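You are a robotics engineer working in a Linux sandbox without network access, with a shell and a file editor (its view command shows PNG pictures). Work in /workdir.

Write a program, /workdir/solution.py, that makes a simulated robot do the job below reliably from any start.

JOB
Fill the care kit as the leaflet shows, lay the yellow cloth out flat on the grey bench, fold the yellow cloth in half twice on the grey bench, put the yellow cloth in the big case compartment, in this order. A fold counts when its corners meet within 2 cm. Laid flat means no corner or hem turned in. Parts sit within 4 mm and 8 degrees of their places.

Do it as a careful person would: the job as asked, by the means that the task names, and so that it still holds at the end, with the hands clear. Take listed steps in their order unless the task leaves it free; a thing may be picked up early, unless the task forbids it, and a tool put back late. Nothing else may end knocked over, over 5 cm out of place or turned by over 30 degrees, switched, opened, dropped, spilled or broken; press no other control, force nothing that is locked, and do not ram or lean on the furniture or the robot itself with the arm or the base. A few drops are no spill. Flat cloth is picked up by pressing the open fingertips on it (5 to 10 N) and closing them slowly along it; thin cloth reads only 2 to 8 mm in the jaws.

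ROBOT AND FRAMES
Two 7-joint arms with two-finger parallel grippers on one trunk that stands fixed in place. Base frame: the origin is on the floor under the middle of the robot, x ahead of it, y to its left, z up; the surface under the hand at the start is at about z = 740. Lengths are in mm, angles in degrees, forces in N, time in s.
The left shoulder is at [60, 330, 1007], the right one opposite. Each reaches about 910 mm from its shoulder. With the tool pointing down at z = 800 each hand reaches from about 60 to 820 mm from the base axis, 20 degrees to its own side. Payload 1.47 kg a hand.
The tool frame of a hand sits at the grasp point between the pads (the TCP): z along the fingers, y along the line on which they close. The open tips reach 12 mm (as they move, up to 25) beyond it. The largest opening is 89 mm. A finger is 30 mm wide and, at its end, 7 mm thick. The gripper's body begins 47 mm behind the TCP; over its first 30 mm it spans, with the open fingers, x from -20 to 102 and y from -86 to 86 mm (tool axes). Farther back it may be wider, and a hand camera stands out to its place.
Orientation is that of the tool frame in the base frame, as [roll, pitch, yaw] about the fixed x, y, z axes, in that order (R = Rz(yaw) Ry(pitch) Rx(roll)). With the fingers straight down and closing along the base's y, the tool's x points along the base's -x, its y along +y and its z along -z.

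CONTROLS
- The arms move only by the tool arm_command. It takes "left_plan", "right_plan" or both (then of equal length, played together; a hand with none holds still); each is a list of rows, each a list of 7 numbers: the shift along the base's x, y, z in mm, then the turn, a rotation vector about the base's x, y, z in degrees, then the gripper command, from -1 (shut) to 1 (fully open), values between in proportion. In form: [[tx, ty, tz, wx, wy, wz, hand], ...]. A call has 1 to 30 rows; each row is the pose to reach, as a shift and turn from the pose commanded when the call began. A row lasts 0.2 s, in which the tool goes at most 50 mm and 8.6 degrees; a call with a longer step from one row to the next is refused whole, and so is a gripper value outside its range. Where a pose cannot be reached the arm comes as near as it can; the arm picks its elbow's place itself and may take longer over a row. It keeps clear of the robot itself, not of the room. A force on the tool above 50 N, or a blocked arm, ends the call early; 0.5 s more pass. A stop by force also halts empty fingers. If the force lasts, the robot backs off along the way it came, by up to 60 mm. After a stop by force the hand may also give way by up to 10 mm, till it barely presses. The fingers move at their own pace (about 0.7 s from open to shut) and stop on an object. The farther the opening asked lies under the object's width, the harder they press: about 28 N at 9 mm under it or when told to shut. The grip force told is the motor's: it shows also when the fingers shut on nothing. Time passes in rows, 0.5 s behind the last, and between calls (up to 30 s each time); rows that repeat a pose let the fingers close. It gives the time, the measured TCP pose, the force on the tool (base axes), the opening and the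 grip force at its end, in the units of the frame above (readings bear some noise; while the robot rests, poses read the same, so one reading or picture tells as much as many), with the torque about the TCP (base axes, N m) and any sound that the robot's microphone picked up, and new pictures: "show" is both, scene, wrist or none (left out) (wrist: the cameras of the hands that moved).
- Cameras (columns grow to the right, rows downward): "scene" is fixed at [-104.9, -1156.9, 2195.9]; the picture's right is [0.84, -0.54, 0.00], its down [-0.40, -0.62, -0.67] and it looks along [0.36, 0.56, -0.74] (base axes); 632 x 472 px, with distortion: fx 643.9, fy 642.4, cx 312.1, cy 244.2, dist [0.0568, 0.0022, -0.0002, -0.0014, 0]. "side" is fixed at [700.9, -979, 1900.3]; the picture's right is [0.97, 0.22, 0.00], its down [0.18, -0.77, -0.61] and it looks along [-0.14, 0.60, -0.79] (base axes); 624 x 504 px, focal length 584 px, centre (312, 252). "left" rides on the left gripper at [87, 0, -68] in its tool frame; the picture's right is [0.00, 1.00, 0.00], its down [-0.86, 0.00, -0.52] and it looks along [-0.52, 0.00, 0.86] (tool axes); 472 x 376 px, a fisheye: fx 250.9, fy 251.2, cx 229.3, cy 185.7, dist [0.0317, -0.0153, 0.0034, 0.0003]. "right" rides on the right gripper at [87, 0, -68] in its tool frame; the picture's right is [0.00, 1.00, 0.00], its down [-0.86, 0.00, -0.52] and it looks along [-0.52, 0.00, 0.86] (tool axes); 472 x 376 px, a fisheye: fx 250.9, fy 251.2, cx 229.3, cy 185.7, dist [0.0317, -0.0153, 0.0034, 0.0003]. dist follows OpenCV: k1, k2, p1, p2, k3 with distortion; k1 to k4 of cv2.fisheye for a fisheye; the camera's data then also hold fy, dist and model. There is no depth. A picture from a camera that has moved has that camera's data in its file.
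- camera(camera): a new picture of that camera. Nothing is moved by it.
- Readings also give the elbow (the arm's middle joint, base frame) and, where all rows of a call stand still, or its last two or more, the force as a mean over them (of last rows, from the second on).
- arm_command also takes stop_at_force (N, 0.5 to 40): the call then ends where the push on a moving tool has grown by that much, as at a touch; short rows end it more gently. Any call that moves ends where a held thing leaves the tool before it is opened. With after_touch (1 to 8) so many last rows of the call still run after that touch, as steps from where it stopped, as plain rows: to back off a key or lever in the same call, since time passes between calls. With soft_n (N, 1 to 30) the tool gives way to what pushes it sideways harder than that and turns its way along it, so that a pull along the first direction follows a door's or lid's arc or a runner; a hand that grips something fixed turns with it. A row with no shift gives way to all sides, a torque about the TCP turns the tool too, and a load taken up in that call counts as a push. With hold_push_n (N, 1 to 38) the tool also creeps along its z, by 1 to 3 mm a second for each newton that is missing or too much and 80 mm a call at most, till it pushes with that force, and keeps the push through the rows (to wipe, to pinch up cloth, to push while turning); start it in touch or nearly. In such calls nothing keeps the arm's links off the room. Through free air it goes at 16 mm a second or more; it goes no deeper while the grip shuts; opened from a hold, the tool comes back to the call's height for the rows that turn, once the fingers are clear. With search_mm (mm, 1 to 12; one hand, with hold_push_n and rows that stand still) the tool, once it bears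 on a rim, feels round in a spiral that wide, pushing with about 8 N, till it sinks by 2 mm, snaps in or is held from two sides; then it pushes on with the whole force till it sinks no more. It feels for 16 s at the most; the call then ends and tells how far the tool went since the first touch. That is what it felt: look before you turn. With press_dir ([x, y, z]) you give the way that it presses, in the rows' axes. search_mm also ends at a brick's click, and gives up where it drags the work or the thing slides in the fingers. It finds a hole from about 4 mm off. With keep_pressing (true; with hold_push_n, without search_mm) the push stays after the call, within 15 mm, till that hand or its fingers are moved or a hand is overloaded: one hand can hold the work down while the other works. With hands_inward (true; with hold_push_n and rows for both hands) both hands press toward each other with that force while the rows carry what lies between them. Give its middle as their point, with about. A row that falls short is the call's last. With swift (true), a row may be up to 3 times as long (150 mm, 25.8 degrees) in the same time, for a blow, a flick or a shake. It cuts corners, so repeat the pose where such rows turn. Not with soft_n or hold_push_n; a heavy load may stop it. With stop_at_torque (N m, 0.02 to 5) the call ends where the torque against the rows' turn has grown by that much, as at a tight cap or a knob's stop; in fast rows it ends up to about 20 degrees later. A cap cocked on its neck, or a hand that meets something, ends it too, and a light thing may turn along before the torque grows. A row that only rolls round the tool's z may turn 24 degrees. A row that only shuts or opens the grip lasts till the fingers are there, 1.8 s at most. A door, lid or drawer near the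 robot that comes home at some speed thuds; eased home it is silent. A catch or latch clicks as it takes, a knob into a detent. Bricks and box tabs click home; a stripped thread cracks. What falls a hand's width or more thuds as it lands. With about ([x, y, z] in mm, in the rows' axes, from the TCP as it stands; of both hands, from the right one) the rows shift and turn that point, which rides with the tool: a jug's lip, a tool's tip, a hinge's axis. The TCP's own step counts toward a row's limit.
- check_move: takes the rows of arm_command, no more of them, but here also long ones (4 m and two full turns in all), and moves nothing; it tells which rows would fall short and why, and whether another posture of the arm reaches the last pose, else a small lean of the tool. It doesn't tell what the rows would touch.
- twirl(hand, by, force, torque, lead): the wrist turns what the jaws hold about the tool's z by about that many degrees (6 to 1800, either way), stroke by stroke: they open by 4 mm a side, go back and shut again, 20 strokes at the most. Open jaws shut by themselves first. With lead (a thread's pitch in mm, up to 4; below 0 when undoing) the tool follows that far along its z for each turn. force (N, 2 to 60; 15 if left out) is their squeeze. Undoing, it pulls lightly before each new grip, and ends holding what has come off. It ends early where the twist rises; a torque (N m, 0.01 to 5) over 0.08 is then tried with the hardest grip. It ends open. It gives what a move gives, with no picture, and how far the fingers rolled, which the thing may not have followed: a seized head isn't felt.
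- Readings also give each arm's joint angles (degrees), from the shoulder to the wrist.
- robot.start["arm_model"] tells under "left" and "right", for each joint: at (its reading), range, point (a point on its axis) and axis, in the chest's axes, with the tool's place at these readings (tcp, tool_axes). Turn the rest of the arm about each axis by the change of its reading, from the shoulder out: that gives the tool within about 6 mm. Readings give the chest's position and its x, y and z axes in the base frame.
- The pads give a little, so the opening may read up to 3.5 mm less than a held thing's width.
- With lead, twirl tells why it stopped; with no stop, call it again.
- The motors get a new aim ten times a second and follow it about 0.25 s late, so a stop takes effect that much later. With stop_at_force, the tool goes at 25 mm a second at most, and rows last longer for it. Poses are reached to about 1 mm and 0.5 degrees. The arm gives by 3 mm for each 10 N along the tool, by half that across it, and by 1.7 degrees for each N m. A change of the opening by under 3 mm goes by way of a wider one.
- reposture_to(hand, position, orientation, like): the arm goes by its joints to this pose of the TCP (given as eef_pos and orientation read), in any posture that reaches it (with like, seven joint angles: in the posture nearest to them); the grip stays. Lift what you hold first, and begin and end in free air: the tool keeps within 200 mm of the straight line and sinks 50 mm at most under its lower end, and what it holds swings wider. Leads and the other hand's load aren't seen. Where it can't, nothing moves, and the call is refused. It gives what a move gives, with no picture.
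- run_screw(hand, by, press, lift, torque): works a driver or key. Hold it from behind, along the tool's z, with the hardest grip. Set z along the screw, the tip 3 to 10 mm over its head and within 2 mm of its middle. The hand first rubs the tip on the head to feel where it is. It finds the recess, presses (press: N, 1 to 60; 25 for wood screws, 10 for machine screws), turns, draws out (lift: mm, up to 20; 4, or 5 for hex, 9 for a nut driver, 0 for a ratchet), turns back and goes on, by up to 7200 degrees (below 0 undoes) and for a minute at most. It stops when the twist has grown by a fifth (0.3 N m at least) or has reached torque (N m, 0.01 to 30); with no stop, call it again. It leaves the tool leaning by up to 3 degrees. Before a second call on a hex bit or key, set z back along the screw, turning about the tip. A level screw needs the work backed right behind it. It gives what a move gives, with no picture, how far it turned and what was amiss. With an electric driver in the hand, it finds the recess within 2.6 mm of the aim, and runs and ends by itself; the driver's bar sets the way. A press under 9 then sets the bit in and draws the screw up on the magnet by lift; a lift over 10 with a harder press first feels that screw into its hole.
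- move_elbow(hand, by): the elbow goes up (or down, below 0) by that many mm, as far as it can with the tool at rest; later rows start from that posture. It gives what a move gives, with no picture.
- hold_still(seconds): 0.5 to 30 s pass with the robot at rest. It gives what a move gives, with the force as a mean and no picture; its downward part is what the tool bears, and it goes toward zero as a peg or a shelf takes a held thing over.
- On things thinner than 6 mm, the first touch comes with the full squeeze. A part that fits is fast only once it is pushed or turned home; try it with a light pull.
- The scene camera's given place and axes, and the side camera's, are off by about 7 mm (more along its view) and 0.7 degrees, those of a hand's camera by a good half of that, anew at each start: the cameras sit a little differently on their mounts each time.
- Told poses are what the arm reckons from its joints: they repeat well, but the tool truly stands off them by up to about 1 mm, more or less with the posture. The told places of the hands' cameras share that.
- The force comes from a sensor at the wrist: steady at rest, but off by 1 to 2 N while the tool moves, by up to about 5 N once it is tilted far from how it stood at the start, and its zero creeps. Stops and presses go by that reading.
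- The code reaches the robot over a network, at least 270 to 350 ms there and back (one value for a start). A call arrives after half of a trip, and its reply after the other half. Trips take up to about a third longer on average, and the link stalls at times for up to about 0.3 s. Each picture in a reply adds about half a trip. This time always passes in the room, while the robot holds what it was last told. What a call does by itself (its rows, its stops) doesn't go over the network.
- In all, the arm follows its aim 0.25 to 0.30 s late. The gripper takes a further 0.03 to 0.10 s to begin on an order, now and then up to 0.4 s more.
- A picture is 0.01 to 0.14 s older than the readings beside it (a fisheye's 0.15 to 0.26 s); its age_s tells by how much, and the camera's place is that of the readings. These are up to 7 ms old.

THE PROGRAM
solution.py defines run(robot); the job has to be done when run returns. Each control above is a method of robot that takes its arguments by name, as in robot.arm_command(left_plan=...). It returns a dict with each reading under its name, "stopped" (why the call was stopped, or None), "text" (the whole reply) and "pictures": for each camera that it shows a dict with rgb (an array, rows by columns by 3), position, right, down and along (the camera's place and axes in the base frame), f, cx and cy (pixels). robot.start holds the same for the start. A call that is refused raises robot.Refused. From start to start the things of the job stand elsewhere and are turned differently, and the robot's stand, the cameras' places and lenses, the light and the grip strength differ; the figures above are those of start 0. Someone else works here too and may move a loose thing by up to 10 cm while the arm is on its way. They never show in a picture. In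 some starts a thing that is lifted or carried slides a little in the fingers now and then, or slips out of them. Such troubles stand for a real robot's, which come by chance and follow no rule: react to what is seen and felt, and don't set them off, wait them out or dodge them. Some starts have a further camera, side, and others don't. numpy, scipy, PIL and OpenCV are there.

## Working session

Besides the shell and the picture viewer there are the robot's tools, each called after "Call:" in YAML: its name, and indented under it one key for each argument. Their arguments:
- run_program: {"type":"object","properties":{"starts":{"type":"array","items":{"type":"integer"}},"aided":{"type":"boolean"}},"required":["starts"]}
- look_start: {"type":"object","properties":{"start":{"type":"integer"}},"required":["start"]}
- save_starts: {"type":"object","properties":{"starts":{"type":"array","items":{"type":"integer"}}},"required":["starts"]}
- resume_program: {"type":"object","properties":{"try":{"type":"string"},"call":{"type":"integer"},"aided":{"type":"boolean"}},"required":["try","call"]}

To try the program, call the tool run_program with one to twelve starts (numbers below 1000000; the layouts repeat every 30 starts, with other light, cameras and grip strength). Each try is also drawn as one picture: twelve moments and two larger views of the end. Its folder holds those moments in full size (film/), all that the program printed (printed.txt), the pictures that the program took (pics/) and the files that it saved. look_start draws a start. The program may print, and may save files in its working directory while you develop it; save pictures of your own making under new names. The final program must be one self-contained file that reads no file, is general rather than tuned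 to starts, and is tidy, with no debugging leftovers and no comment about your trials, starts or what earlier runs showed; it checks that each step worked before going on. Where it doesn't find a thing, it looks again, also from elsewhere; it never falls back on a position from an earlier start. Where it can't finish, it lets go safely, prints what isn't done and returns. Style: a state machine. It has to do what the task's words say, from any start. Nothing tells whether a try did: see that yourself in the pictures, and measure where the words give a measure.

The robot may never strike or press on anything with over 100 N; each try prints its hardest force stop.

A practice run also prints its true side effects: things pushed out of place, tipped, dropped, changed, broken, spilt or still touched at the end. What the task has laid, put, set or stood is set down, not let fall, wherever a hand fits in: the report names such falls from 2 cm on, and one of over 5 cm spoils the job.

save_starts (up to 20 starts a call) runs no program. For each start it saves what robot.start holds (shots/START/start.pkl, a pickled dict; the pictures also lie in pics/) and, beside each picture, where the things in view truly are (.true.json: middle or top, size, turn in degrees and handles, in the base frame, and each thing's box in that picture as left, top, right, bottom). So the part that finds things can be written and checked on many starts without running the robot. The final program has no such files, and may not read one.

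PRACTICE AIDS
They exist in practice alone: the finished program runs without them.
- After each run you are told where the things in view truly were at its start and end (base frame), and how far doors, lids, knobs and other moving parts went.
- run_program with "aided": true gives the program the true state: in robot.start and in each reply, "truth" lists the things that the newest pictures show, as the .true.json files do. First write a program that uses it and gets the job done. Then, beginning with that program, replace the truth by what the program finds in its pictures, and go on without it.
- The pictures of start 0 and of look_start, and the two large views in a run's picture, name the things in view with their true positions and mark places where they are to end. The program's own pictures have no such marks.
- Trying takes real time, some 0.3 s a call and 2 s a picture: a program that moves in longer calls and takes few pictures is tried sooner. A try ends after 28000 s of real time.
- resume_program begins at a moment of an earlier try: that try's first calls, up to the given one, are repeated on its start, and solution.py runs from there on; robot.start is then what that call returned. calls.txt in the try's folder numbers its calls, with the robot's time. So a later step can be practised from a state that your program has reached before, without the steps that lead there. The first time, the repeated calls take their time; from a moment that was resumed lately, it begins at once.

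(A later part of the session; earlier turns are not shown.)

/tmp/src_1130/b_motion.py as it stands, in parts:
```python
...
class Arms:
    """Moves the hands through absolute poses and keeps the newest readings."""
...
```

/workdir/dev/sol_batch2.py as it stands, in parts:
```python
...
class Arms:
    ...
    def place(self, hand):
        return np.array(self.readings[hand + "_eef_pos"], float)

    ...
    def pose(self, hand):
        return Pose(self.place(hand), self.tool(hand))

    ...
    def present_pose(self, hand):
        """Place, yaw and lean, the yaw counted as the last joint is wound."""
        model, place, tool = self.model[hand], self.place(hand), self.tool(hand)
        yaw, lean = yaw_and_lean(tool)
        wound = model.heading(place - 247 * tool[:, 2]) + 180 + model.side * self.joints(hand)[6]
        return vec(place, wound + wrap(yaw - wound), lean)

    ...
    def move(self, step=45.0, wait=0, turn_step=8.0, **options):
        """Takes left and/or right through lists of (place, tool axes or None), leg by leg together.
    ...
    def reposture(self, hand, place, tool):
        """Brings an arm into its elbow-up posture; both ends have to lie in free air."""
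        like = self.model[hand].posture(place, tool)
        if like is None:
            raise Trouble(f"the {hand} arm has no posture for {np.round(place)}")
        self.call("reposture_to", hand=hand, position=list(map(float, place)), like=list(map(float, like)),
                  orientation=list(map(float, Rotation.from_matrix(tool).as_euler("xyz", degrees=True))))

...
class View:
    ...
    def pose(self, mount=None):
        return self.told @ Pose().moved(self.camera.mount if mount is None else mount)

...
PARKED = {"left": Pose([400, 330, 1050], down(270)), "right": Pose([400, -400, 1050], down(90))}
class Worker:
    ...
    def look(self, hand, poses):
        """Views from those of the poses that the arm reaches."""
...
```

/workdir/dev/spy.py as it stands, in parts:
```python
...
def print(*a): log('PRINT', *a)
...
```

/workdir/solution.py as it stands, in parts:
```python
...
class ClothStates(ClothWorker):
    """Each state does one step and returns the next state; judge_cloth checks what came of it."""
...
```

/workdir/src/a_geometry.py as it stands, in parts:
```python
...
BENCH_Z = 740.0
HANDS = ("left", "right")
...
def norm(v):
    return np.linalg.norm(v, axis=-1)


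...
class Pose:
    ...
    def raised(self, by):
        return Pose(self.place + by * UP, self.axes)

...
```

```bash
cd /workdir; cmp solution.py dev/sol_batch2.py && echo same; grep -n "def find_parts" -A70 src/h_kit.py; grep -n "PATIENCE" src/*.py
```

```text
same
61:    def find_parts(self):
62-        """Looks over the board for the parts that are not seated, and farther afield for any that is missing or doubtful."""
63-        self.arms.asked["right"] = FULLY_OPEN
64-        trusts, found, views = {part: DOUBTFUL for part in PARTS if part not in self.seated}, {}, []
65-        x, y, _ = self.board.own(self.HANDOVER)
66-        for spots in ([(128, 110), (128, -110)], [(-70, 200), (-70, -220)], [(200, 280), (200, -300)], [(x, y + 80), (x, y - 20)]):
67-            targets = [self.board(vec(spot, 8)) for spot in spots]
68-            sights = [eye(target, 290, 290, 30) for target in targets] + [eye(target, 70, 290, 30) for target in targets[::-1]]
69-            views += self.look("right", sights if self.arms.present_pose("right")[3] > 180 else sights[::-1])
70-            self.leaflet = self.leaflet or Leaflet().seek(views, self.board @ Pose([258, 0, -12]))[0]
71-            self.furniture = furnished(self.board, self.case, self.leaflet)
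72-            points = self.board(np.mgrid[-220:380:7, -420:max(380, spots[0][1] + 200):7, -4:80:12].reshape(3, -1).T)
73-            points = points[self.furniture.clearance(points) > 4]
74-            for part in trusts:
75-                pose, trust = part.seek(views, points, self.furniture)
76-                if trust > trusts[part]:
77-                    found[part], trusts[part] = part.settled(pose, self.furniture), trust
78-                elif part not in found and self.sits_right(part, views):
79-                    self.seated.append(part)
80-            self.loose, trusts = found, {part: trust for part, trust in trusts.items() if trust < SURE and part not in self.seated}
81-            if not trusts:
82-                break
83-        return self.choose_move
84-
85-    def choose_move(self):
86-        """Plans for the next part of the leaflet: into its pocket if that can be done in one go,
87-        else to a better place or stance; if no grip fits, a neighbour is moved away."""
88-        due = next((part for part in PARTS if part not in self.seated), None)
89-        if due is None:
90-            return self.check_kit
91-        if due not in self.loose:
92-            raise Trouble(f"the {due.name} is not in sight")
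93-        room, pose = self.room(without=due), self.loose[due]
94-        move = plan_move(due, grips_on(due), pose, turned_ways(due, self.case @ due.seat()), room, 30)
95-        if move:
96-            self.move, self.seat_in_case, self.carry_on = move, self.case.inverse() @ move.goal, self.seat_part
97-            return self.take_part
98-        distances = {part: norm(other.place - pose.place) for part, other in self.loose.items()}
99-        for part in sorted(distances, key=distances.get):
100-            move, self.carry_on = self.plan_detour(part, self.loose[part]) if distances[part] < 130 else (None, None)
101-            if move:
102-                self.move = move
103-                return self.take_part
104-        return self.drag_part
105-
106-    def drag_part(self):
107-        """Draws the part that is due, but that no grip fits, under the shut fingertips to where it has more room."""
108-        part = next(part for part in PARTS if part not in self.seated)
109-        room, pose = self.room(without=part), self.loose[part]
110-        around, points = room.ground.widened(30), pose(part.rims)
111-        ways = [np.outer(np.arange(15, length, 8), vec(toward(angle), 0)) for angle, length in self.random.uniform([0, 25], [360, 110], (120, 2))]
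112-        shifts = [way[-1] for way in ways if room.ground.clearance(points + way[:, None]).min() > -4]
113-        touches = [behind_tips(Pose(vec(pose.place[:2], points[:, 2].max()), down(yaw, tilt * unit(self.board.place - pose.place)[:2])))
114-                   for tilt, yaw in product((0, -15), (180, 135, 225, 90, 270, 60, 300))]
115-        costs = room.cost(*map(np.array, zip(*touches)), (0,), 30)
116-        touches = [touches[k] for k in np.argsort(costs) if np.isfinite(costs[k]) and room.reaches(touches[k])]
117-        if not shifts or not touches:
118-            raise Trouble(f"no grip fits the {part.name}")
119-        shifts.sort(key=lambda shift: norm(pose.place + shift - self.board.place) / 60 - around.clearance(points + shift).clip(max=0).mean())
120-        shift = next((shift for shift in shifts[:20] if self.plan_detour(part, Pose(pose.place + shift, pose.axes))[0]), shifts[0])
121-        self.arms.asked["right"] = 0.0
122-        self.travel("right", touches[0].raised(25))
123-        if self.feel_along("right", touches[0].raised(-15), force=3) > 2:
124-            self.press(["right"], 4, 0, {"right": shift[:2]}, pace=4)
125-        self.rise("right", 90)
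126-        return self.find_parts
127-
128-    def free_stances(self, part, room, stances, spots=FREE_SPOTS):
129-        """The part with these axes on the free spots of the bench."""
130-        places = [vec(self.board(vec(x - 72, y, 0))[:2], BENCH_Z) for x, y in spots]
131-        places = [place for place in places if room.ground.clearance(place + rectangle(-60, 60, -60, 60, 1, 6)).min() > 0]
src/a_geometry.py:18:PATIENCE = 1180.0
src/i_cloth.py:553:        return self.arms.readings["clock"] < PATIENCE + 180 * self.was_flat
```

```bash
cd /workdir; grep -n "def look\b" -A45 src/*.py; grep -n "fell short" -B25 -A5 src/*.py | head -150; ls runs | tail -30
```

```text
src/g_worker.py:49:    def look(self, hand, poses):
src/g_worker.py-50-        """Views from those of the poses that the arm reaches."""
src/g_worker.py-51-        views, room = [], self.room(hand)
src/g_worker.py-52-        for pose in poses:
src/g_worker.py-53-            if room.reaches(pose):
src/g_worker.py-54-                self.travel(hand, pose, room)
src/g_worker.py-55-                views.append(self.view(hand))
src/g_worker.py-56-        return views
src/g_worker.py-57-
src/g_worker.py-58-    def travel(self, hand, goal, room=None):
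src/g_worker.py-59-        """Goes to a pose, rising on the way as far as the hand and its load need to clear everything."""
src/g_worker.py-60-        arms, ground = self.arms, (room or self.room(hand)).wide
src/g_worker.py-61-        points = np.vstack(hand_points(arms.opening(hand), arms.asked[hand]))
src/g_worker.py-62-        if self.in_hand and self.in_hand[0] == hand:
src/g_worker.py-63-            points = np.vstack([points, self.in_hand[1](self.move.part.rims)])
src/g_worker.py-64-        first = arms.present_pose(hand)
src/g_worker.py-65-        change = arms.wound_pose(hand, *goal, first) - first
src/g_worker.py-66-        count = int(max(norm(change[:3]) / 30, (abs(change[3]) + norm(change[4:])) / 7.5)) + 2
src/g_worker.py-67-        poses = [Pose(pose[:3], down(pose[3], pose[4:])) for pose in np.linspace(first, first + change, count)]
src/g_worker.py-68-        lack = np.array([14 - ground.clearance(pose(points)).min() for pose in poses])
src/g_worker.py-69-        lifts = np.max(lack - 25 * np.maximum(abs(np.arange(count) - np.c_[:count]) - 1, 0), 1, initial=0)
src/g_worker.py-70-        arms.go(**{hand: [pose.raised(lift) for pose, lift in zip(poses, lifts)][int(lifts[0] == 0):] + [goal]}, wait=2)
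src/g_worker.py-71-
src/g_worker.py-72-    def feel_along(self, hand, goal, force=4.0, step=2.5):
src/g_worker.py-73-        """Goes slowly to a pose, or till the hand meets something; returns how far it then is from it."""
src/g_worker.py-74-        self.arms.move(**{hand: [goal]}, step=step, stop_at_force=force)
src/g_worker.py-75-        return norm(self.arms.place(hand) - goal.place)
src/g_worker.py-76-
src/g_worker.py-77-    def press(self, hands, force, opening, shifts=None, spin=0.0, pace=6.0):
src/g_worker.py-78-        """Presses the fingertips down, and meanwhile brings them to an opening, shifts and spins them."""
src/g_worker.py-79-        arms, plans = self.arms, {}
src/g_worker.py-80-        shifts = shifts or {hand: np.zeros(2) for hand in hands}
src/g_worker.py-81-        count = int(np.clip(max(max(norm(shifts[hand]) / pace, abs(opening - arms.asked[hand]) / 8) for hand in hands) + abs(spin) / 7, 2, 25))
src/g_worker.py-82-        for hand in hands:
src/g_worker.py-83-            first, plans[hand + "_plan"] = arms.asked[hand], []
src/g_worker.py-84-            for f in np.clip(np.arange(-3, count + 2) / count, 0, 1):
src/g_worker.py-85-                arms.asked[hand] = first + f * (opening - first)
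src/g_worker.py-86-                plans[hand + "_plan"].append([*map(float, vec(f * shifts[hand], 0, 0, 0, f * spin)), arms.grip_value(hand)])
src/g_worker.py-87-        arms.call("arm_command", hold_push_n=force, **plans)
src/g_worker.py-88-
src/g_worker.py-89-    def back_off(self, hand, by):
src/g_worker.py-90-        self.arms.go(**{hand: [self.arms.pose(hand) @ Pose([0, 0, -by])]}, step=20)
src/g_worker.py-91-
src/g_worker.py-92-    def rise(self, hand, by):
src/g_worker.py-93-        self.arms.go(**{hand: [self.arms.pose(hand).raised(by)]}, step=20)
src/b_motion.py-116-        yaw, lean = yaw_and_lean(tool)
src/b_motion.py-117-        heading = self.model[hand].heading(np.asarray(place) - 247 * tool[:, 2])
src/b_motion.py-118-        near = before[3] + wrap(yaw - before[3])
src/b_motion.py-119-        return vec(place, near if -12 < near - heading < 372 else heading + (yaw - heading) % 360, lean)
src/b_motion.py-120-
src/b_motion.py-121-    def move(self, step=45.0, wait=0, turn_step=8.0, **options):
src/b_motion.py-122-        """Takes left and/or right through lists of (place, tool axes or None), leg by leg together.
src/b_motion.py-123-        Returns why it stopped early, or None."""
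src/b_motion.py-124-        legs = {hand: options.pop(hand) for hand in HANDS if hand in options}
src/b_motion.py-125-        poses = {hand: [self.present_pose(hand)] for hand in legs}
src/b_motion.py-126-        for leg in zip(*legs.values()):
src/b_motion.py-127-            ends = {hand: self.wound_pose(hand, *goal, poses[hand][-1]) for hand, goal in zip(legs, leg)}
src/b_motion.py-128-            changes = [ends[hand] - poses[hand][-1] for hand in legs]
src/b_motion.py-129-            count = int(np.ceil(max(max(norm(c[:3]) / step, (abs(c[3]) + norm(c[4:])) / turn_step, 1) for c in changes)))
src/b_motion.py-130-            for hand in legs:
src/b_motion.py-131-                poses[hand] += list(np.linspace(poses[hand][-1], ends[hand], count + 1)[1:])
src/b_motion.py-132-        todo = {hand: poses[hand][1:] + poses[hand][-1:] * wait for hand in legs}
src/b_motion.py-133-        while any(todo.values()):
src/b_motion.py-134-            plans = {hand: self.rows_for(hand, todo[hand][:30]) for hand in legs}
src/b_motion.py-135-            count = min(len(rows) for rows in plans.values())
src/b_motion.py-136-            reply = self.call("arm_command", **{hand + "_plan": plans[hand][:count] for hand in legs}, **options)
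src/b_motion.py-137-            if reply["stopped"]:
src/b_motion.py-138-                return reply["stopped"]
src/b_motion.py-139-            for hand in legs:
src/b_motion.py-140-                if norm(self.place(hand) - todo[hand][count - 1][:3]) > 12 or f"{hand} hand out of reach" in reply["text"]:
src/b_motion.py:141:                    return f"the {hand} hand fell short"
src/b_motion.py-142-                todo[hand] = todo[hand][count:]
src/b_motion.py-143-        return None
src/b_motion.py-144-
src/b_motion.py-145-    def rows_for(self, hand, poses):
src/b_motion.py-146-        place, tool, yaw = self.place(hand), self.tool(hand), self.present_pose(hand)[3]
051_start98
051_start99
052_start112
053_start112
054_start112
055_start120
055_start121
055_start122
055_start123
055_start124
055_start125
055_start126
055_start127
055_start128
055_start129
055_start130
055_start131
056_start112
057_start132
057_start133
057_start134
057_start135
057_start136
057_start137
057_start138
057_start139
057_start140
057_start141
057_start142
057_start143
```

```bash
cd /workdir; ls runs/057_start135 runs/057_start132; cat runs/057_start135/printed.txt | head -40; tail -40 runs/057_start135/calls.txt | cut -c1-260; sed -n 1,48p src/g_worker.py; sed -n 146,215p src/b_motion.py
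```

```text
runs/057_start132:
calls.txt
film
film.png
pics
printed.txt
solution.py

runs/057_start135:
calls.txt
film
film.png
pics
printed.txt
solution.py
seat_part: stopped in row 15 (right hand): the held thing left the tool; the commanded pose is now the measured one
find_parts: the right hand fell short
find_parts: the right hand fell short
find_parts: the right hand fell short
find_parts: the right hand fell short
find_parts: the right hand fell short
find_parts: the right hand fell short
find_parts: the right hand fell short
find_parts: the right hand fell short
Not done: seating the wax tin, seating the round sponge, seating the oil bottle, seating the saddle brush, seating the grease tub, seating the paint bottle, laying the cloth out flat, folding the cloth twice, putting the cloth in the big compartment.
232 591.3 s camera
233 596.8 s arm_command
234 599.9 s arm_command
235 600.4 s camera
236 605.1 s arm_command
237 605.5 s camera
238 612.5 s arm_command
239 614.8 s arm_command
240 615.9 s arm_command
241 620.7 s reposture_to
242 622.8 s arm_command
243 623.1 s camera
244 626.3 s arm_command
245 626.7 s camera
246 631.2 s arm_command
247 631.5 s camera
248 636.0 s arm_command
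249 636.3 s camera
250 640.5 s arm_command
251 640.9 s camera
252 644.1 s arm_command
253 644.5 s camera
254 650.0 s arm_command
255 653.1 s arm_command
256 653.4 s camera
257 656.7 s arm_command
258 657.0 s camera
259 663.8 s arm_command
260 664.1 s camera
261 668.9 s arm_command
262 669.3 s camera
263 674.7 s arm_command
264 677.8 s arm_command
265 678.2 s camera
266 682.7 s arm_command
267 683.0 s camera
268 690.0 s arm_command
269 692.4 s arm_command
270 693.5 s arm_command
271 698.2 s reposture_to


# -------------------------------------------------------------------- worker

def eye(target, yaw, height, slant):
    """The tool pose from which a hand's camera sees a target from that height, slanting along the yaw."""
    axes = down(yaw, toward(yaw) * (slant - 31))
    camera = vec(target) + vec(-toward(yaw) * height * np.tan(np.radians(slant - 8)), height)
    return Pose(camera - axes @ [87, 0, -68], axes)


def behind_tips(tips, opening=0.0):
    """The tool's pose that brings the fingertips to a pose."""
    return tips @ Pose([0, 0, -tip_reach(opening)])


PARKED = {"left": Pose([400, 330, 1050], down(270)), "right": Pose([400, -400, 1050], down(90))}


class Worker:
    """What the robot knows of the bench, and the ways of looking and moving that all states share."""

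    def __init__(self, robot):
        self.arms = Arms(robot)
        self.cameras = {hand: Camera() for hand in HANDS}
        self.case = self.board = self.leaflet = None
        self.furniture = Ground()
        self.loose = {}
        self.seated = []
        self.move = self.in_hand = self.carry_on = self.seat_in_case = None
        self.missed = False
        self.random = np.random.default_rng(0)

    def standing(self):
        """The parts that are not in a hand, with their poses."""
        return {**self.loose, **{part: self.case @ part.seat() for part in self.seated}}

    def room(self, hand="right", without=None):
        ground = self.furniture
        for part, pose in self.standing().items():
            if part is not without:
                ground = ground.with_points(pose(part.shell))
        return Room(ground, self.arms.model[hand])

    def view(self, hand):
        picture = self.arms.call("camera", camera=hand)["pictures"][hand]
        return View(picture, self.cameras[hand], self.arms.pose(hand), self.arms.opening(hand))

        place, tool, yaw = self.place(hand), self.tool(hand), self.present_pose(hand)[3]
        rows = []
        for pose in poses:
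            if abs(pose[3] - yaw) > 165:
                break
            rows.append([*map(float, pose[:3] - place), *map(float, turn_vector(down(pose[3], pose[4:]) @ tool.T)),
                         self.grip_value(hand)])
        return rows

    def go(self, **legs_and_options):
        """Like move, for ways that have to be gone to their end."""
        stopped = self.move(**legs_and_options)
        if stopped:
            raise Trouble(stopped)

    def set_fingers(self, openings, steps=1, lead_in=0, **options):
        """Brings the fingers of some hands to these openings in some even steps, with the arms at rest."""
        plans = {}
        for hand, opening in openings.items():
            first = self.asked[hand] if self.asked[hand] > self.opening(hand) - 2 else self.opening(hand)
            plans[hand + "_plan"] = [[0] * 6 + [self.grip_value(hand)]] * lead_in
            for self.asked[hand] in np.linspace(first, opening, steps + 1)[1:]:
                plans[hand + "_plan"].append([0] * 6 + [self.grip_value(hand)])
            plans[hand + "_plan"].append([0] * 6 + [self.grip_value(hand)])
        return self.call("arm_command", **plans, **options)

    def reposture(self, hand, place, tool):
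        """Brings an arm into its elbow-up posture; both ends have to lie in free air."""
        like = self.model[hand].posture(place, tool)
        if like is None:
            raise Trouble(f"the {hand} arm has no posture for {np.round(place)}")
        self.call("reposture_to", hand=hand, position=list(map(float, place)), like=list(map(float, like)),
                  orientation=list(map(float, Rotation.from_matrix(tool).as_euler("xyz", degrees=True))))

    def settle(self, hand):
        """Repostures an arm whose shoulder has drifted far round, as it soon runs into a joint's end then."""
        like = self.model[hand].posture(*self.pose(hand))
        if like is not None and abs(like - self.joints(hand))[:3].max() > 45:
            with suppress(Trouble):
                self.reposture(hand, *self.pose(hand))
```

```bash
cd /workdir; cat src/h_kit.py | sed -n 1,60p; sed -n 520,620p src/i_cloth.py; ls src; cat dev/mock2.py | head -80
```

```text
# ------------------------------------------------------- states: the care kit

class KitStates(Worker):
    """Each state does one step, checks it and returns the next state."""
    FREE_SPOTS = [(80, -330), (-20, -280), (180, -350), (40, 270), (-40, 270), (140, 320)]
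    HANDOVER = vec(430, 0, 930)

    def get_ready(self):
        self.arms.go(left=[(PARKED["left"].place, None)])
        for hand in HANDS:
            self.arms.reposture(hand, *PARKED[hand])
        return self.find_case

    def find_case(self):
        """Finds the case, then measures it from several sides, which also tells how the camera sits."""
        shape = Case(self.seated)
        for y in (-360, -120, -560, 100):
            views = self.look("right", [eye((470, y, 760), 90, 400, 20)])
            case, score = shape.seek(views, rectangle(150, 800, y - 350, y + 350, 765, 10), self.case)
            if score > 0.45:
                break
        else:
            raise Trouble("the case is not in sight")
        yaw = bearing(case.axes[:, 0])
        views += self.look("right", [eye(case([0, -100, 0]), yaw + side, 230 if self.in_hand else 190, 25) for side in (90, 180, 270)])
        on_rim = near(case, [50, 50, 0.05], [0.03, 0.03, 20])
        case, _ = fit_to_edges(shape, case, views, on_rim, (14, 8), remount=True)
        for view in views:
            self.hide_parts(view, case)
        shape.open_pockets = [part for part in PARTS if part not in self.seated]
        case, share = fit_to_edges(shape, case, views, on_rim, (4, 2, 2), remount=True)
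        if share < 0.45:
            raise Trouble("the case could not be measured")
        self.case = case
        self.board = self.board or self.case @ Pose([72, 0, -30])
        if self.leaflet:
            self.furniture = furnished(self.board, self.case, self.leaflet)
        return self.seat_part if self.in_hand else self.find_parts

    def hide_parts(self, view, case):
        for part in self.seated:
            view.hide((case @ part.seat())(part.rims[part.rims[:, 2] > 6 - part.half_height]))
        if self.in_hand:
            view.hide((view.hand_pose @ self.in_hand[1])(self.move.part.rims))

    def refit_case(self, views):
        """Follows the case if it has shifted a little; False if the views do not show it near its place."""
        shape, views = Case(), [copy(view) for view in views]
        shape.open_pockets = [part for part in PARTS if part not in self.seated]
        for view in views:
            self.hide_parts(view, self.case)
        for reaches in ((6, 3, 2), (12, 6, 3, 2)) if views else ():
            case, share = fit_to_edges(shape, self.case, views, near(self.case, [4, 4, 0.05], [0.03, 0.03, 0.7]), reaches)
            if share > 0.4:
                self.case = case
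                return True
        return False

            spot = Pose(place + UP * (4 - ground.clearance(place)), down(yaw))
            if around.clearance(spot.place) > 2 and self.fits("right", spot, PINCH):
                self.pinch({"right": spot}, 7)
                self.folds, self.sights, self.goal = 0, [], vec(420, min(self.zone[1], 150))
                self.arms.go(right=[(vec(place[:2], BENCH_Z + 300), None), (vec(self.goal + [0, 20], BENCH_Z + 240), None),
                                    (vec(self.goal + [0, 60], BENCH_Z + 32), None)], step=25)
                self.unpinch(["right"])
                return self.judge_cloth
        raise Trouble("the cloth cannot be taken from where it lies")

    def recover(self):
        """Lays down what is still held, brings the hands clear and looks anew."""
        if self.zone is None:
            return self.recover_kit()
        arms = self.arms
        if arms.place("left")[2] < BENCH_Z + 60 and arms.place("left")[1] > self.brink - 20 and arms.tool("left")[1, 2] < -0.5:
            arms.set_fingers({"left": 80})
            arms.move(left=[(arms.place("left") + away, None) for away in ([0, 0, -20], [0, 70, -20], [0, 70, 100])], step=20)
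        holding = [hand for hand in HANDS if self.holds_cloth(hand)]
        if holding:
            places = {hand: vec(arms.place(hand)[:2], max(arms.place(hand)[2], BENCH_Z + 220)) for hand in holding}
            arms.move(**{hand: [(places[hand], None)] for hand in holding}, step=25)
            if len(holding) == 1:
                arms.settle(*holding)
            shift = self.zone + [0, -110 * (holding == ["right"])] - np.mean(list(places.values()), 0)[:2]
            arms.move(**{hand: [Pose(vec(places[hand][:2] + 0.8 * shift, BENCH_Z + 200), down(arms.present_pose(hand)[3]))] for hand in holding}, step=25)
            arms.move(**{hand: [(vec(arms.place(hand)[:2] + 0.2 * shift, BENCH_Z + 30), None)] for hand in holding}, step=25)
            self.unpinch(holding)
        arms.move(**{hand: [(vec(arms.place(hand)[:2], max(arms.place(hand)[2], BENCH_Z + 140)), None)] for hand in HANDS})
        return self.find_cloth

    def has_time(self):
        """Whether to go on; a cloth that has lain flat is given the time for its folds."""
        return self.arms.readings["clock"] < PATIENCE + 180 * self.was_flat

    def finish(self):
        """Lets go safely of whatever is still held, and tells what is left undone."""
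        if not self.stowed:
            with suppress(Trouble):
                self.recover()
        steps = {f"seating the {part.name}": part in self.seated for part in PARTS}
        steps.update({"laying the cloth out flat": self.was_flat, "folding the cloth twice": self.folds == 2,
                      "putting the cloth in the big compartment": self.stowed})
        undone = [step for step, done in steps.items() if not done]
        print("Not done: " + ", ".join(undone) + "." if undone else "The job is done.")
a_geometry.py
b_motion.py
c_vision.py
d_things.py
e_grips.py
f_cloth.py
g_worker.py
h_kit.py
i_cloth.py
z_run.py
"""Kinematic stand-in for the kit states: python3 dev/mock2.py START..."""
import pickle, sys, os, numpy as np
sys.path.insert(0, '/workdir/dev'); os.chdir('/tmp')
from truth import truth
src = open('/workdir/solution.py').read(); exec(src)
FOUND = pickle.load(open('/workdir/dev/found.pkl', 'rb'))
class Mock:
    class Refused(Exception): pass
    def __init__(s, i):
        s.start = pickle.load(open(f'/workdir/shots/{i}/start.pkl', 'rb'))
        s.r = {k: v for k, v in s.start.items() if k not in ('pictures', 'arm_model')}
        s.m = {h: ArmModel(s.start, h) for h in HANDS}; s.rows = 0
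    def reply(s, text=''): return dict(s.r, stopped=None, text=text, pictures={})
    def put(s, h, p, R, q):
        s.r[h + '_eef_pos'] = [round(float(x), 1) for x in p]; s.r[h + '_orientation'] = list(Rotation.from_matrix(R).as_euler('xyz', degrees=True)); s.r[h + '_joint angles'] = list(q)
    def arm_command(s, show=None, **k):
        text = ''
        for h in HANDS:
            if h + '_plan' not in k: continue
            rows = np.array(k[h + '_plan']); s.rows += len(rows) + 4
            assert 1 <= len(rows) <= 30 and np.linalg.norm(np.diff(np.vstack([np.zeros(7), rows])[:, :3], axis=0), axis=1).max() <= (150 if k.get('swift') else 50)
            p0 = np.array(s.r[h + '_eef_pos']); R0 = Rotation.from_euler('xyz', s.r[h + '_orientation'], degrees=True).as_matrix(); Rl = R0
            for row in rows:
                p, R = p0 + row[:3], turn(row[3:6]) @ R0; assert norm(turn_vector(R @ Rl.T)) < 8.6; Rl = R
                q = s.m[h].solve(p, R, np.array(s.r[h + '_joint angles']) * [1, 1, 0.7, 1, 1, 1, 1], 1)
                if q is None: text += f'{h} hand out of reach {p.round()} {yaw_and_lean(R)}'; break
                s.put(h, p, R, q); s.r[h + '_width'] = (row[6] + 1) * 44.4 or 2 * JOB[0].move.part.radius
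        return s.reply(text)
    def reposture_to(s, hand, position, orientation, like):
        s.put(hand, position, Rotation.from_euler('xyz', orientation, degrees=True).as_matrix(), like); return s.reply()
JOB = [None]
class V:
    def __init__(s, p): s.hand_pose = p
    def hide(s, p): pass
def _view(s, hand): JOB[0] = s; return V(s.arms.pose(hand))
Worker.view = _view; fit_to_edges = lambda t, p, *a, **k: (p, 1.0); Part.trust = lambda *a: 1.0
for i in map(int, sys.argv[1:]):
    LOG = open(f'/tmp/mock_log{i}.txt', 'w'); T = truth(i); b = T['big case compartment']['top']; C = level_pose(b[0], b[1] - 63, 782, 0)
    Case.seek = lambda *a: (C, 1.0)
    if i in FOUND: L = Pose(*FOUND[i]['leaflet']); W = {k: Pose(*v) for k, v in FOUND[i]['parts'].items()}
    else:
        L = C @ Pose([345, 0, -42]); W = {}
        for p in PARTS:
            t = T.get(p.name)
            W[p.name] = Pose(t['centre'], turn([0, 0, t['yaw']]) @ turn([0, t['tilt'], 0])) if t else C @ Pose([0, -400, -42 + p.half_height])
    Leaflet.seek = lambda *a: (L, 1.0); Part.seek = lambda s, *a: (W[s.name], 1.0)
    m = Mock(i); t = time.time(); _print = lambda *a: None; run(m); LOG.close()
    lines = open(f'/tmp/mock_log{i}.txt').read().split('\n')
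    sys.stdout.write(f'{i} rows {m.rows} cpu {time.time()-t:.0f} ' + ' | '.join(l[6:90] if 'CRASH' not in l else '\n'.join(lines[k:k+20]) for k, l in enumerate(lines) if 'PRINT' in l) + ' ' + ' '.join(l[6:] for l in lines if l.startswith(('STATE set_', 'STATE hand'))) + '\n'); sys.stdout.flush()
```

```bash
cd /workdir; cat src/z_run.py; grep -n "def recover_kit" -A25 src/h_kit.py; grep -n "def reaches" -A12 src/*.py; grep -n "\.look(" src/*.py | cut -c1-200; cat runs/057_start132/printed.txt; ls runs/057_start135/pics | tail -20; sed -n 1,70p runs/057_start135/calls.txt | tr '\n' ';'
```

```text
# ------------------------------------------------------------ the state machine

def run(robot):
    job = ClothStates(robot)
    state, visits, troubles = job.get_ready, Counter(), Counter()
    while state and job.has_time() and visits[state.__name__] < 40 and max(troubles.values(), default=0) < 8:
        visits[state.__name__] += 1
        try:
            state = state()
        except (Trouble, ValueError, cv2.error) as trouble:
            print(f"{state.__name__}: {trouble}")
            troubles[str(trouble)] += 1
            state = job.recover
    job.finish()
290:    def recover_kit(self):
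291-        """Puts back what is still held, brings the hands clear and looks anew."""
292-        arms = self.arms
293-        if self.in_hand and arms.opening(self.in_hand[0]) > 8:
294-            self.put_down(self.in_hand[0], self.move.start)
295-        self.in_hand = None
296-        for hand in HANDS:
297-            if arms.place(hand)[2] < HOVER_Z - 10:
298-                arms.set_fingers({hand: max(self.move.opening, arms.opening(hand))})
299-                arms.go(**{hand: [backed_off(arms.pose(hand), HOVER_Z)]}, step=20)
300-        for hand in HANDS:
301-            if norm(arms.place(hand) - PARKED[hand].place) > 20:
302-                arms.move(**{hand: [arms.pose(hand).raised(max(BENCH_Z + 220 - arms.place(hand)[2], 0))]})
303-                arms.reposture(hand, *PARKED[hand])
304-        return self.find_case if self.case else self.get_ready
src/e_grips.py:47:    def reaches(self, pose):
src/e_grips.py-48-        """Whether the arm can take that pose, with its links clear of everything."""
src/e_grips.py-49-        links = self.model.links(*pose)
src/e_grips.py-50-        return links is not None and self.wide.clearance(links[:, None] + 50 * np.vstack([np.eye(3), -np.eye(3)])).min() > 10
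src/e_grips.py-51-
src/e_grips.py-52-
src/e_grips.py-53-def grips_on(part, side=1):
src/e_grips.py-54-    """Ways to hold a part across its width, from its top's side (1) or its bottom's (-1):
src/e_grips.py-55-    the tool's pose in the part's frame, and what speaks against it."""
src/e_grips.py-56-    radii, heights = part.profile[1:-1].T
src/e_grips.py-57-    widest = [z for z in np.arange(heights[0], heights[-1]) if np.interp(z, heights, radii) > part.radius - 1.2]
src/e_grips.py-58-    tip, grips = tip_reach(2 * part.radius), []
src/e_grips.py-59-    for pitch, rise, depth, slide in product(range(-90, 91, 15), (4, 14, 19, 28), (1, 8), (0, -22, 22) if part.stretch else (0,)):
--
src/i_cloth.py:67:    def reaches(self, hand, pose):
src/i_cloth.py-68-        return 22 < self.arms.model[hand].twist(*pose) < 338 and self.rooms[hand].reaches(pose)
src/i_cloth.py-69-
src/i_cloth.py-70-    def fits(self, hand, tips, opening):
src/i_cloth.py-71-        """Whether a hand can come down with its fingertips to that pose."""
src/i_cloth.py-72-        room, pose = self.rooms[hand], behind_tips(tips, opening)
src/i_cloth.py-73-        fingers, others = (room.snug.clearance(pose(points)).min() for points in hand_points(opening))
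src/i_cloth.py-74-        return fingers > -3 and others > 8 and self.reaches(hand, pose) and self.reaches(hand, pose.raised(80))
src/i_cloth.py-75-
src/i_cloth.py-76-    def ways_onto(self, hand, place, direction, opening, turns=(0, 180, -12, 12, 168, 192)):
src/i_cloth.py-77-        """The fingertip poses, the best first, in which a hand can stand astride a line through that place."""
src/i_cloth.py-78-        spots = [Pose(vec(place, BENCH_Z), down(bearing(direction) + more)) for more in turns]
src/i_cloth.py-79-        return [spot for spot in spots if self.fits(hand, spot, opening)]
src/h_kit.py:20:            views = self.look("right", [eye((470, y, 760), 90, 400, 20)])
src/h_kit.py:27:        views += self.look("right", [eye(case([0, -100, 0]), yaw + side, 230 if self.in_hand else 190, 25) for side in (90, 180, 270)])
src/h_kit.py:69:            views += self.look("right", sights if self.arms.present_pose("right")[3] > 180 else sights[::-1])
src/h_kit.py:278:        return self.look("right", [eye(self.case([0, -100, 0]), bearing(self.case.axes[:, 0]) + side, 220, 25) for side in sides])
src/i_cloth.py:56:            outlines = [self.outline(view, z) for view in self.look("left", poses)]
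src/i_cloth.py:219:        views = self.look("left", [sight for sight in sights if self.reaches("left", sight)][:3])
src/i_cloth.py:226:            view, = self.look("left", [overhead(*place)])
src/i_cloth.py:504:        views = self.look("right", [eye(self.case([x, 63, -20]), 150, 270, 20) for x in (-50, 40)])
find_parts: the right hand fell short
find_parts: the right hand fell short
find_parts: the right hand fell short
take_part: the fingers did not close on the grease tub
The job is done.
293_right.json
293_right.png
295_right.json
295_right.png
297_right.json
297_right.png
299_right.json
299_right.png
302_right.json
302_right.png
304_right.json
304_right.png
306_right.json
306_right.png
309_right.json
309_right.png
312_right.json
312_right.png
314_right.json
314_right.png
1 2.4 s arm_command;2 8.6 s reposture_to;3 13.9 s reposture_to;4 16.0 s arm_command;5 16.4 s camera;6 19.5 s arm_command;7 19.9 s camera;8 24.4 s arm_command;9 24.7 s camera;10 29.2 s arm_command;11 29.6 s camera;12 33.8 s arm_command;13 34.1 s camera;14 37.3 s arm_command;15 37.7 s camera;16 43.2 s arm_command;17 46.4 s arm_command;18 46.9 s camera;19 50.1 s arm_command;20 50.5 s camera;21 56.8 s arm_command;22 57.2 s camera;23 59.4 s arm_command;24 61.1 s arm_command;25 62.6 s arm_command;26 64.4 s arm_command;27 68.1 s arm_command;28 70.1 s arm_command;29 71.8 s arm_command;30 73.2 s arm_command;31 75.2 s reposture_to;32 77.3 s arm_command;33 77.6 s camera;34 80.8 s arm_command;35 81.1 s camera;36 85.6 s arm_command;37 85.9 s camera;38 90.7 s arm_command;39 91.0 s camera;40 95.4 s arm_command;41 95.8 s camera;42 99.0 s arm_command;43 99.4 s camera;44 104.9 s arm_command;45 108.0 s arm_command;46 108.4 s camera;47 111.7 s arm_command;48 112.0 s camera;49 118.7 s arm_command;50 119.0 s camera;51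 123.6 s arm_command;52 124.0 s camera;53 129.5 s arm_command;54 132.6 s arm_command;55 132.9 s camera;56 137.6 s arm_command;57 137.9 s camera;58 144.9 s arm_command;59 147.2 s arm_command;60 148.3 s arm_command;61 153.1 s reposture_to;62 155.2 s arm_command;63 155.5 s camera;64 158.7 s arm_command;65 159.0 s camera;66 163.4 s arm_command;67 163.8 s camera;68 168.3 s arm_command;69 168.7 s camera;70 172.9 s arm_command;
```

View /workdir/runs/057_start135/film.png

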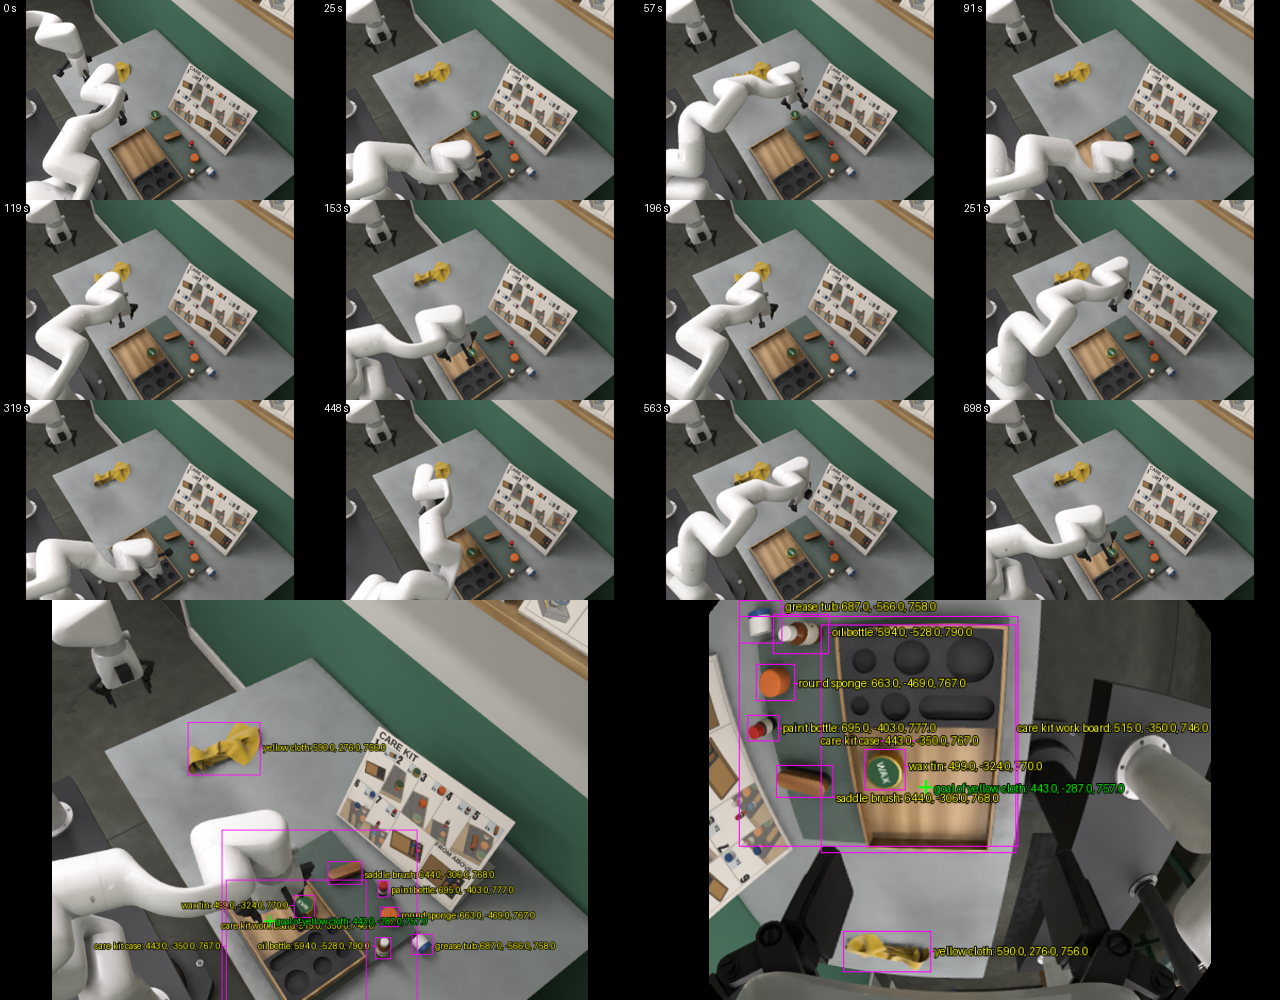

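```bash
cd /workdir; grep -n "def park\|\.park(" src/*.py; cat mk; python - <<'E'
import re
p='src/h_kit.py'; s=open(p).read()
old='''            views += self.look("right", sights if self.arms.present_pose("right")[3] > 180 else sights[::-1])
'''
new='''            try:
                views += self.look("right", sights if self.arms.present_pose("right")[3] > 180 else sights[::-1])
            except Trouble:
                if not views:
                    raise
                self.withdraw("right")
                continue
'''
assert s.count(old)==1; s=s.replace(old,new)
old='''        for hand in HANDS:
            if norm(arms.place(hand) - PARKED[hand].place) > 20:
                arms.move(**{hand: [arms.pose(hand).raised(max(BENCH_Z + 220 - arms.place(hand)[2], 0))]})
                arms.reposture(hand, *PARKED[hand])
        return self.find_case if self.case else self.get_ready
'''
new='''        for hand in HANDS:
            self.withdraw(hand)
        return self.find_case if self.case else self.get_ready

    def withdraw(self, hand):
        """Brings a hand up and to its parking pose, whatever posture the arm is in."""
        arms = self.arms
        if norm(arms.place(hand) - PARKED[hand].place) > 20:
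            arms.move(**{hand: [arms.pose(hand).raised(max(BENCH_Z + 220 - arms.place(hand)[2], 0))]})
            arms.reposture(hand, *PARKED[hand])
'''
assert s.count(old)==1; s=s.replace(old,new); open(p,'w').write(s)
p='src/a_geometry.py'; s=open(p).read(); s=s.replace('PATIENCE = 1180.0','PATIENCE = 2400.0'); open(p,'w').write(s)
E
grep -n "withdraw" src/*.py; cat src/*.py > dev/sol_final.py; diff dev/sol_batch2.py dev/sol_final.py
```

```text
#!/bin/sh
# ./mk [dev files to insert before the run loop]
extra=""; for n in "$@"; do extra="$extra dev/$n.py"; done
cat src/[a-y]_*.py dev/log.py $extra src/z_run.py dev/spy.py > solution.py
src/h_kit.py:74:                self.withdraw("right")
src/h_kit.py:307:            self.withdraw(hand)
src/h_kit.py:310:    def withdraw(self, hand):
18c18
< PATIENCE = 1180.0
---
> PATIENCE = 2400.0
1310c1310,1316
<             views += self.look("right", sights if self.arms.present_pose("right")[3] > 180 else sights[::-1])
---
>             try:
>                 views += self.look("right", sights if self.arms.present_pose("right")[3] > 180 else sights[::-1])
>             except Trouble:
>                 if not views:
>                     raise
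>                 self.withdraw("right")
>                 continue
1542,1544c1548
<             if norm(arms.place(hand) - PARKED[hand].place) > 20:
<                 arms.move(**{hand: [arms.pose(hand).raised(max(BENCH_Z + 220 - arms.place(hand)[2], 0))]})
<                 arms.reposture(hand, *PARKED[hand])
---
>             self.withdraw(hand)
1545a1550,1556
> 
>     def withdraw(self, hand):
>         """Brings a hand up and to its parking pose, whatever posture the arm is in."""
>         arms = self.arms
>         if norm(arms.place(hand) - PARKED[hand].place) > 20:
>             arms.move(**{hand: [arms.pose(hand).raised(max(BENCH_Z + 220 - arms.place(hand)[2], 0))]})
>             arms.reposture(hand, *PARKED[hand])
```

```bash
cd /workdir; python - <<'E'
s=open('dev/sol_final.py').read()
i=s.index('def run(robot):')
s=s[:i]+'''
import time as _time
class _Enough(BaseException): pass
def run(robot):
    t0, plain = _time.time(), Arms.call
    def call(self, *a, **k):
        if _time.time() - t0 > 660 or self.readings["clock"] > 300: raise _Enough()
        return plain(self, *a, **k)
    Arms.call = call
    job = ClothStates(robot)
    state = job.get_ready
    try:
        while state and not job.seated:
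            print(round(job.arms.readings["clock"]), round(_time.time() - t0), state.__name__, {p.name: q.place.round().tolist() for p, q in job.loose.items()})
            try:
                state = state()
            except (Trouble, ValueError, cv2.error) as trouble:
                print(f"{state.__name__}: {trouble}")
                state = job.recover
    except _Enough:
        print("cut off")
    print("seated", [p.name for p in job.seated])
'''
open('solution.py','w').write(s)
E
python -c "import ast;ast.parse(open('/workdir/solution.py').read())"; grep -n "def call" -A14 src/b_motion.py
# safety net: put the clean program back whatever happens
(sleep 1260; cp /workdir/dev/sol_final.py /workdir/solution.py) >/dev/null 2>&1 &
```

```text
93:    def call(self, control, **arguments):
94-        try:
95-            reply = getattr(self.robot, control)(**arguments)
96-        except self.robot.Refused as refusal:
97-            raise Trouble(f"{control} was refused: {refusal}")
98-        if "left_eef_pos" in reply:
99-            self.readings = reply
100-        return reply
101-
102-    def grip_value(self, hand):
103-        return float(np.clip(2 * self.asked[hand] / FULLY_OPEN - 1, -1, 1))
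104-
105-    def present_pose(self, hand):
106-        """Place, yaw and lean, the yaw counted as the last joint is wound."""
107-        model, place, tool = self.model[hand], self.place(hand), self.tool(hand)
```

Call:
resume_program:
  try: "057_start135"
  call: 31

```text
start 135: the program ran to its end; ended at 306 s after 95 calls; force stops 0; side effects: none; picture: runs/058_start135/film.png
truly, at the start (base frame, mm): wax tin middle [648.0, -136.0, 753.0], turned 67.0 degrees; round sponge middle [663.0, -469.0, 767.0], turned 135.0 degrees; oil bottle middle [594.0, -528.0, 790.0], turned -20.0 degrees; grease tub middle [687.0, -566.0, 758.0], turned 1.0 degrees; paint bottle middle [695.0, -403.0, 777.0], turned 61.0 degrees; saddle brush middle [644.0, -306.0, 768.0], turned 167.0 degrees; yellow cloth middle [590.0, 276.0, 756.0], its own corners [[471.0, 251.0, 741.0], [564.0, 263.0, 741.0], [694.0, 371.0, 741.0], [620.0, 192.0, 741.0]], 24% lying open; grey bench top [685.0, -150.0, 740.0], turned -90.0 degrees; big case compartment top [443.0, -287.0, 757.0], turned -90.0 degrees; care kit case middle [443.0, -350.0, 767.0], turned -90.0 degrees; care kit work board middle [515.0, -350.0, 746.0], turned -90.0 degrees
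truly, at the end (base frame, mm): wax tin middle [499.0, -324.0, 770.0], turned 103.0 degrees; round sponge middle [663.0, -469.0, 767.0], turned 135.0 degrees; oil bottle middle [594.0, -528.0, 790.0], turned -20.0 degrees; grease tub middle [687.0, -566.0, 758.0], turned 1.0 degrees; paint bottle middle [695.0, -403.0, 777.0], turned 61.0 degrees; saddle brush middle [644.0, -306.0, 768.0], turned 167.0 degrees; yellow cloth middle [590.0, 276.0, 756.0], its own corners [[471.0, 251.0, 741.0], [564.0, 263.0, 741.0], [694.0, 371.0, 741.0], [620.0, 192.0, 741.0]], 24% lying open; grey bench top [685.0, -150.0, 740.0], turned -90.0 degrees; big case compartment top [443.0, -287.0, 757.0], turned -90.0 degrees; care kit work board middle [515.0, -350.0, 746.0], turned -90.0 degrees; care kit case middle [443.0, -350.0, 767.0], turned -90.0 degrees
75 0 get_ready {}
78 5 find_case {}
94 48 find_parts {}
163 208 choose_move {'round sponge': [662.0, -470.0, 767.0], 'oil bottle': [593.0, -527.0, 790.0], 'saddle brush': [644.0, -307.0, 768.0], 'grease tub': [685.0, -566.0, 757.0], 'paint bottle': [694.0, -404.0, 777.0]}
choose_move: the wax tin is not in sight
163 208 recover {'round sponge': [662.0, -470.0, 767.0], 'oil bottle': [593.0, -527.0, 790.0], 'saddle brush': [644.0, -307.0, 768.0], 'grease tub': [685.0, -566.0, 757.0], 'paint bottle': [694.0, -404.0, 777.0]}
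170 219 find_case {'round sponge': [662.0, -470.0, 767.0], 'oil bottle': [593.0, -527.0, 790.0], 'saddle brush': [644.0, -307.0, 768.0], 'grease tub': [685.0, -566.0, 757.0], 'paint bottle': [694.0, -404.0, 777.0]}
186 255 find_parts {'round sponge': [662.0, -470.0, 767.0], 'oil bottle': [593.0, -527.0, 790.0], 'saddle brush': [644.0, -307.0, 768.0], 'grease tub': [685.0, -566.0, 757.0], 'paint bottle': [694.0, -404.0, 777.0]}
254 423 choose_move {'round sponge': [662.0, -469.0, 767.0], 'oil bottle': [593.0, -527.0, 790.0], 'saddle brush': [644.0, -306.0, 768.0], 'grease tub': [685.0, -566.0, 757.0], 'paint bottle': [695.0, -403.0, 777.0]}
choose_move: the wax tin is not in sight
254 423 recover {'round sponge': [662.0, -469.0, 767.0], 'oil bottle': [593.0, -527.0, 790.0], 'saddle brush': [644.0, -306.0, 768.0], 'grease tub': [685.0, -566.0, 757.0], 'paint bottle': [695.0, -403.0, 777.0]}
262 434 find_case {'round sponge': [662.0, -469.0, 767.0], 'oil bottle': [593.0, -527.0, 790.0], 'saddle brush': [644.0, -306.0, 768.0], 'grease tub': [685.0, -566.0, 757.0], 'paint bottle': [695.0, -403.0, 777.0]}
277 464 find_parts {'round sponge': [662.0, -469.0, 767.0], 'oil bottle': [593.0, -527.0, 790.0], 'saddle brush': [644.0, -306.0, 768.0], 'grease tub': [685.0, -566.0, 757.0], 'paint bottle': [695.0, -403.0, 777.0]}
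cut off
seated []
```

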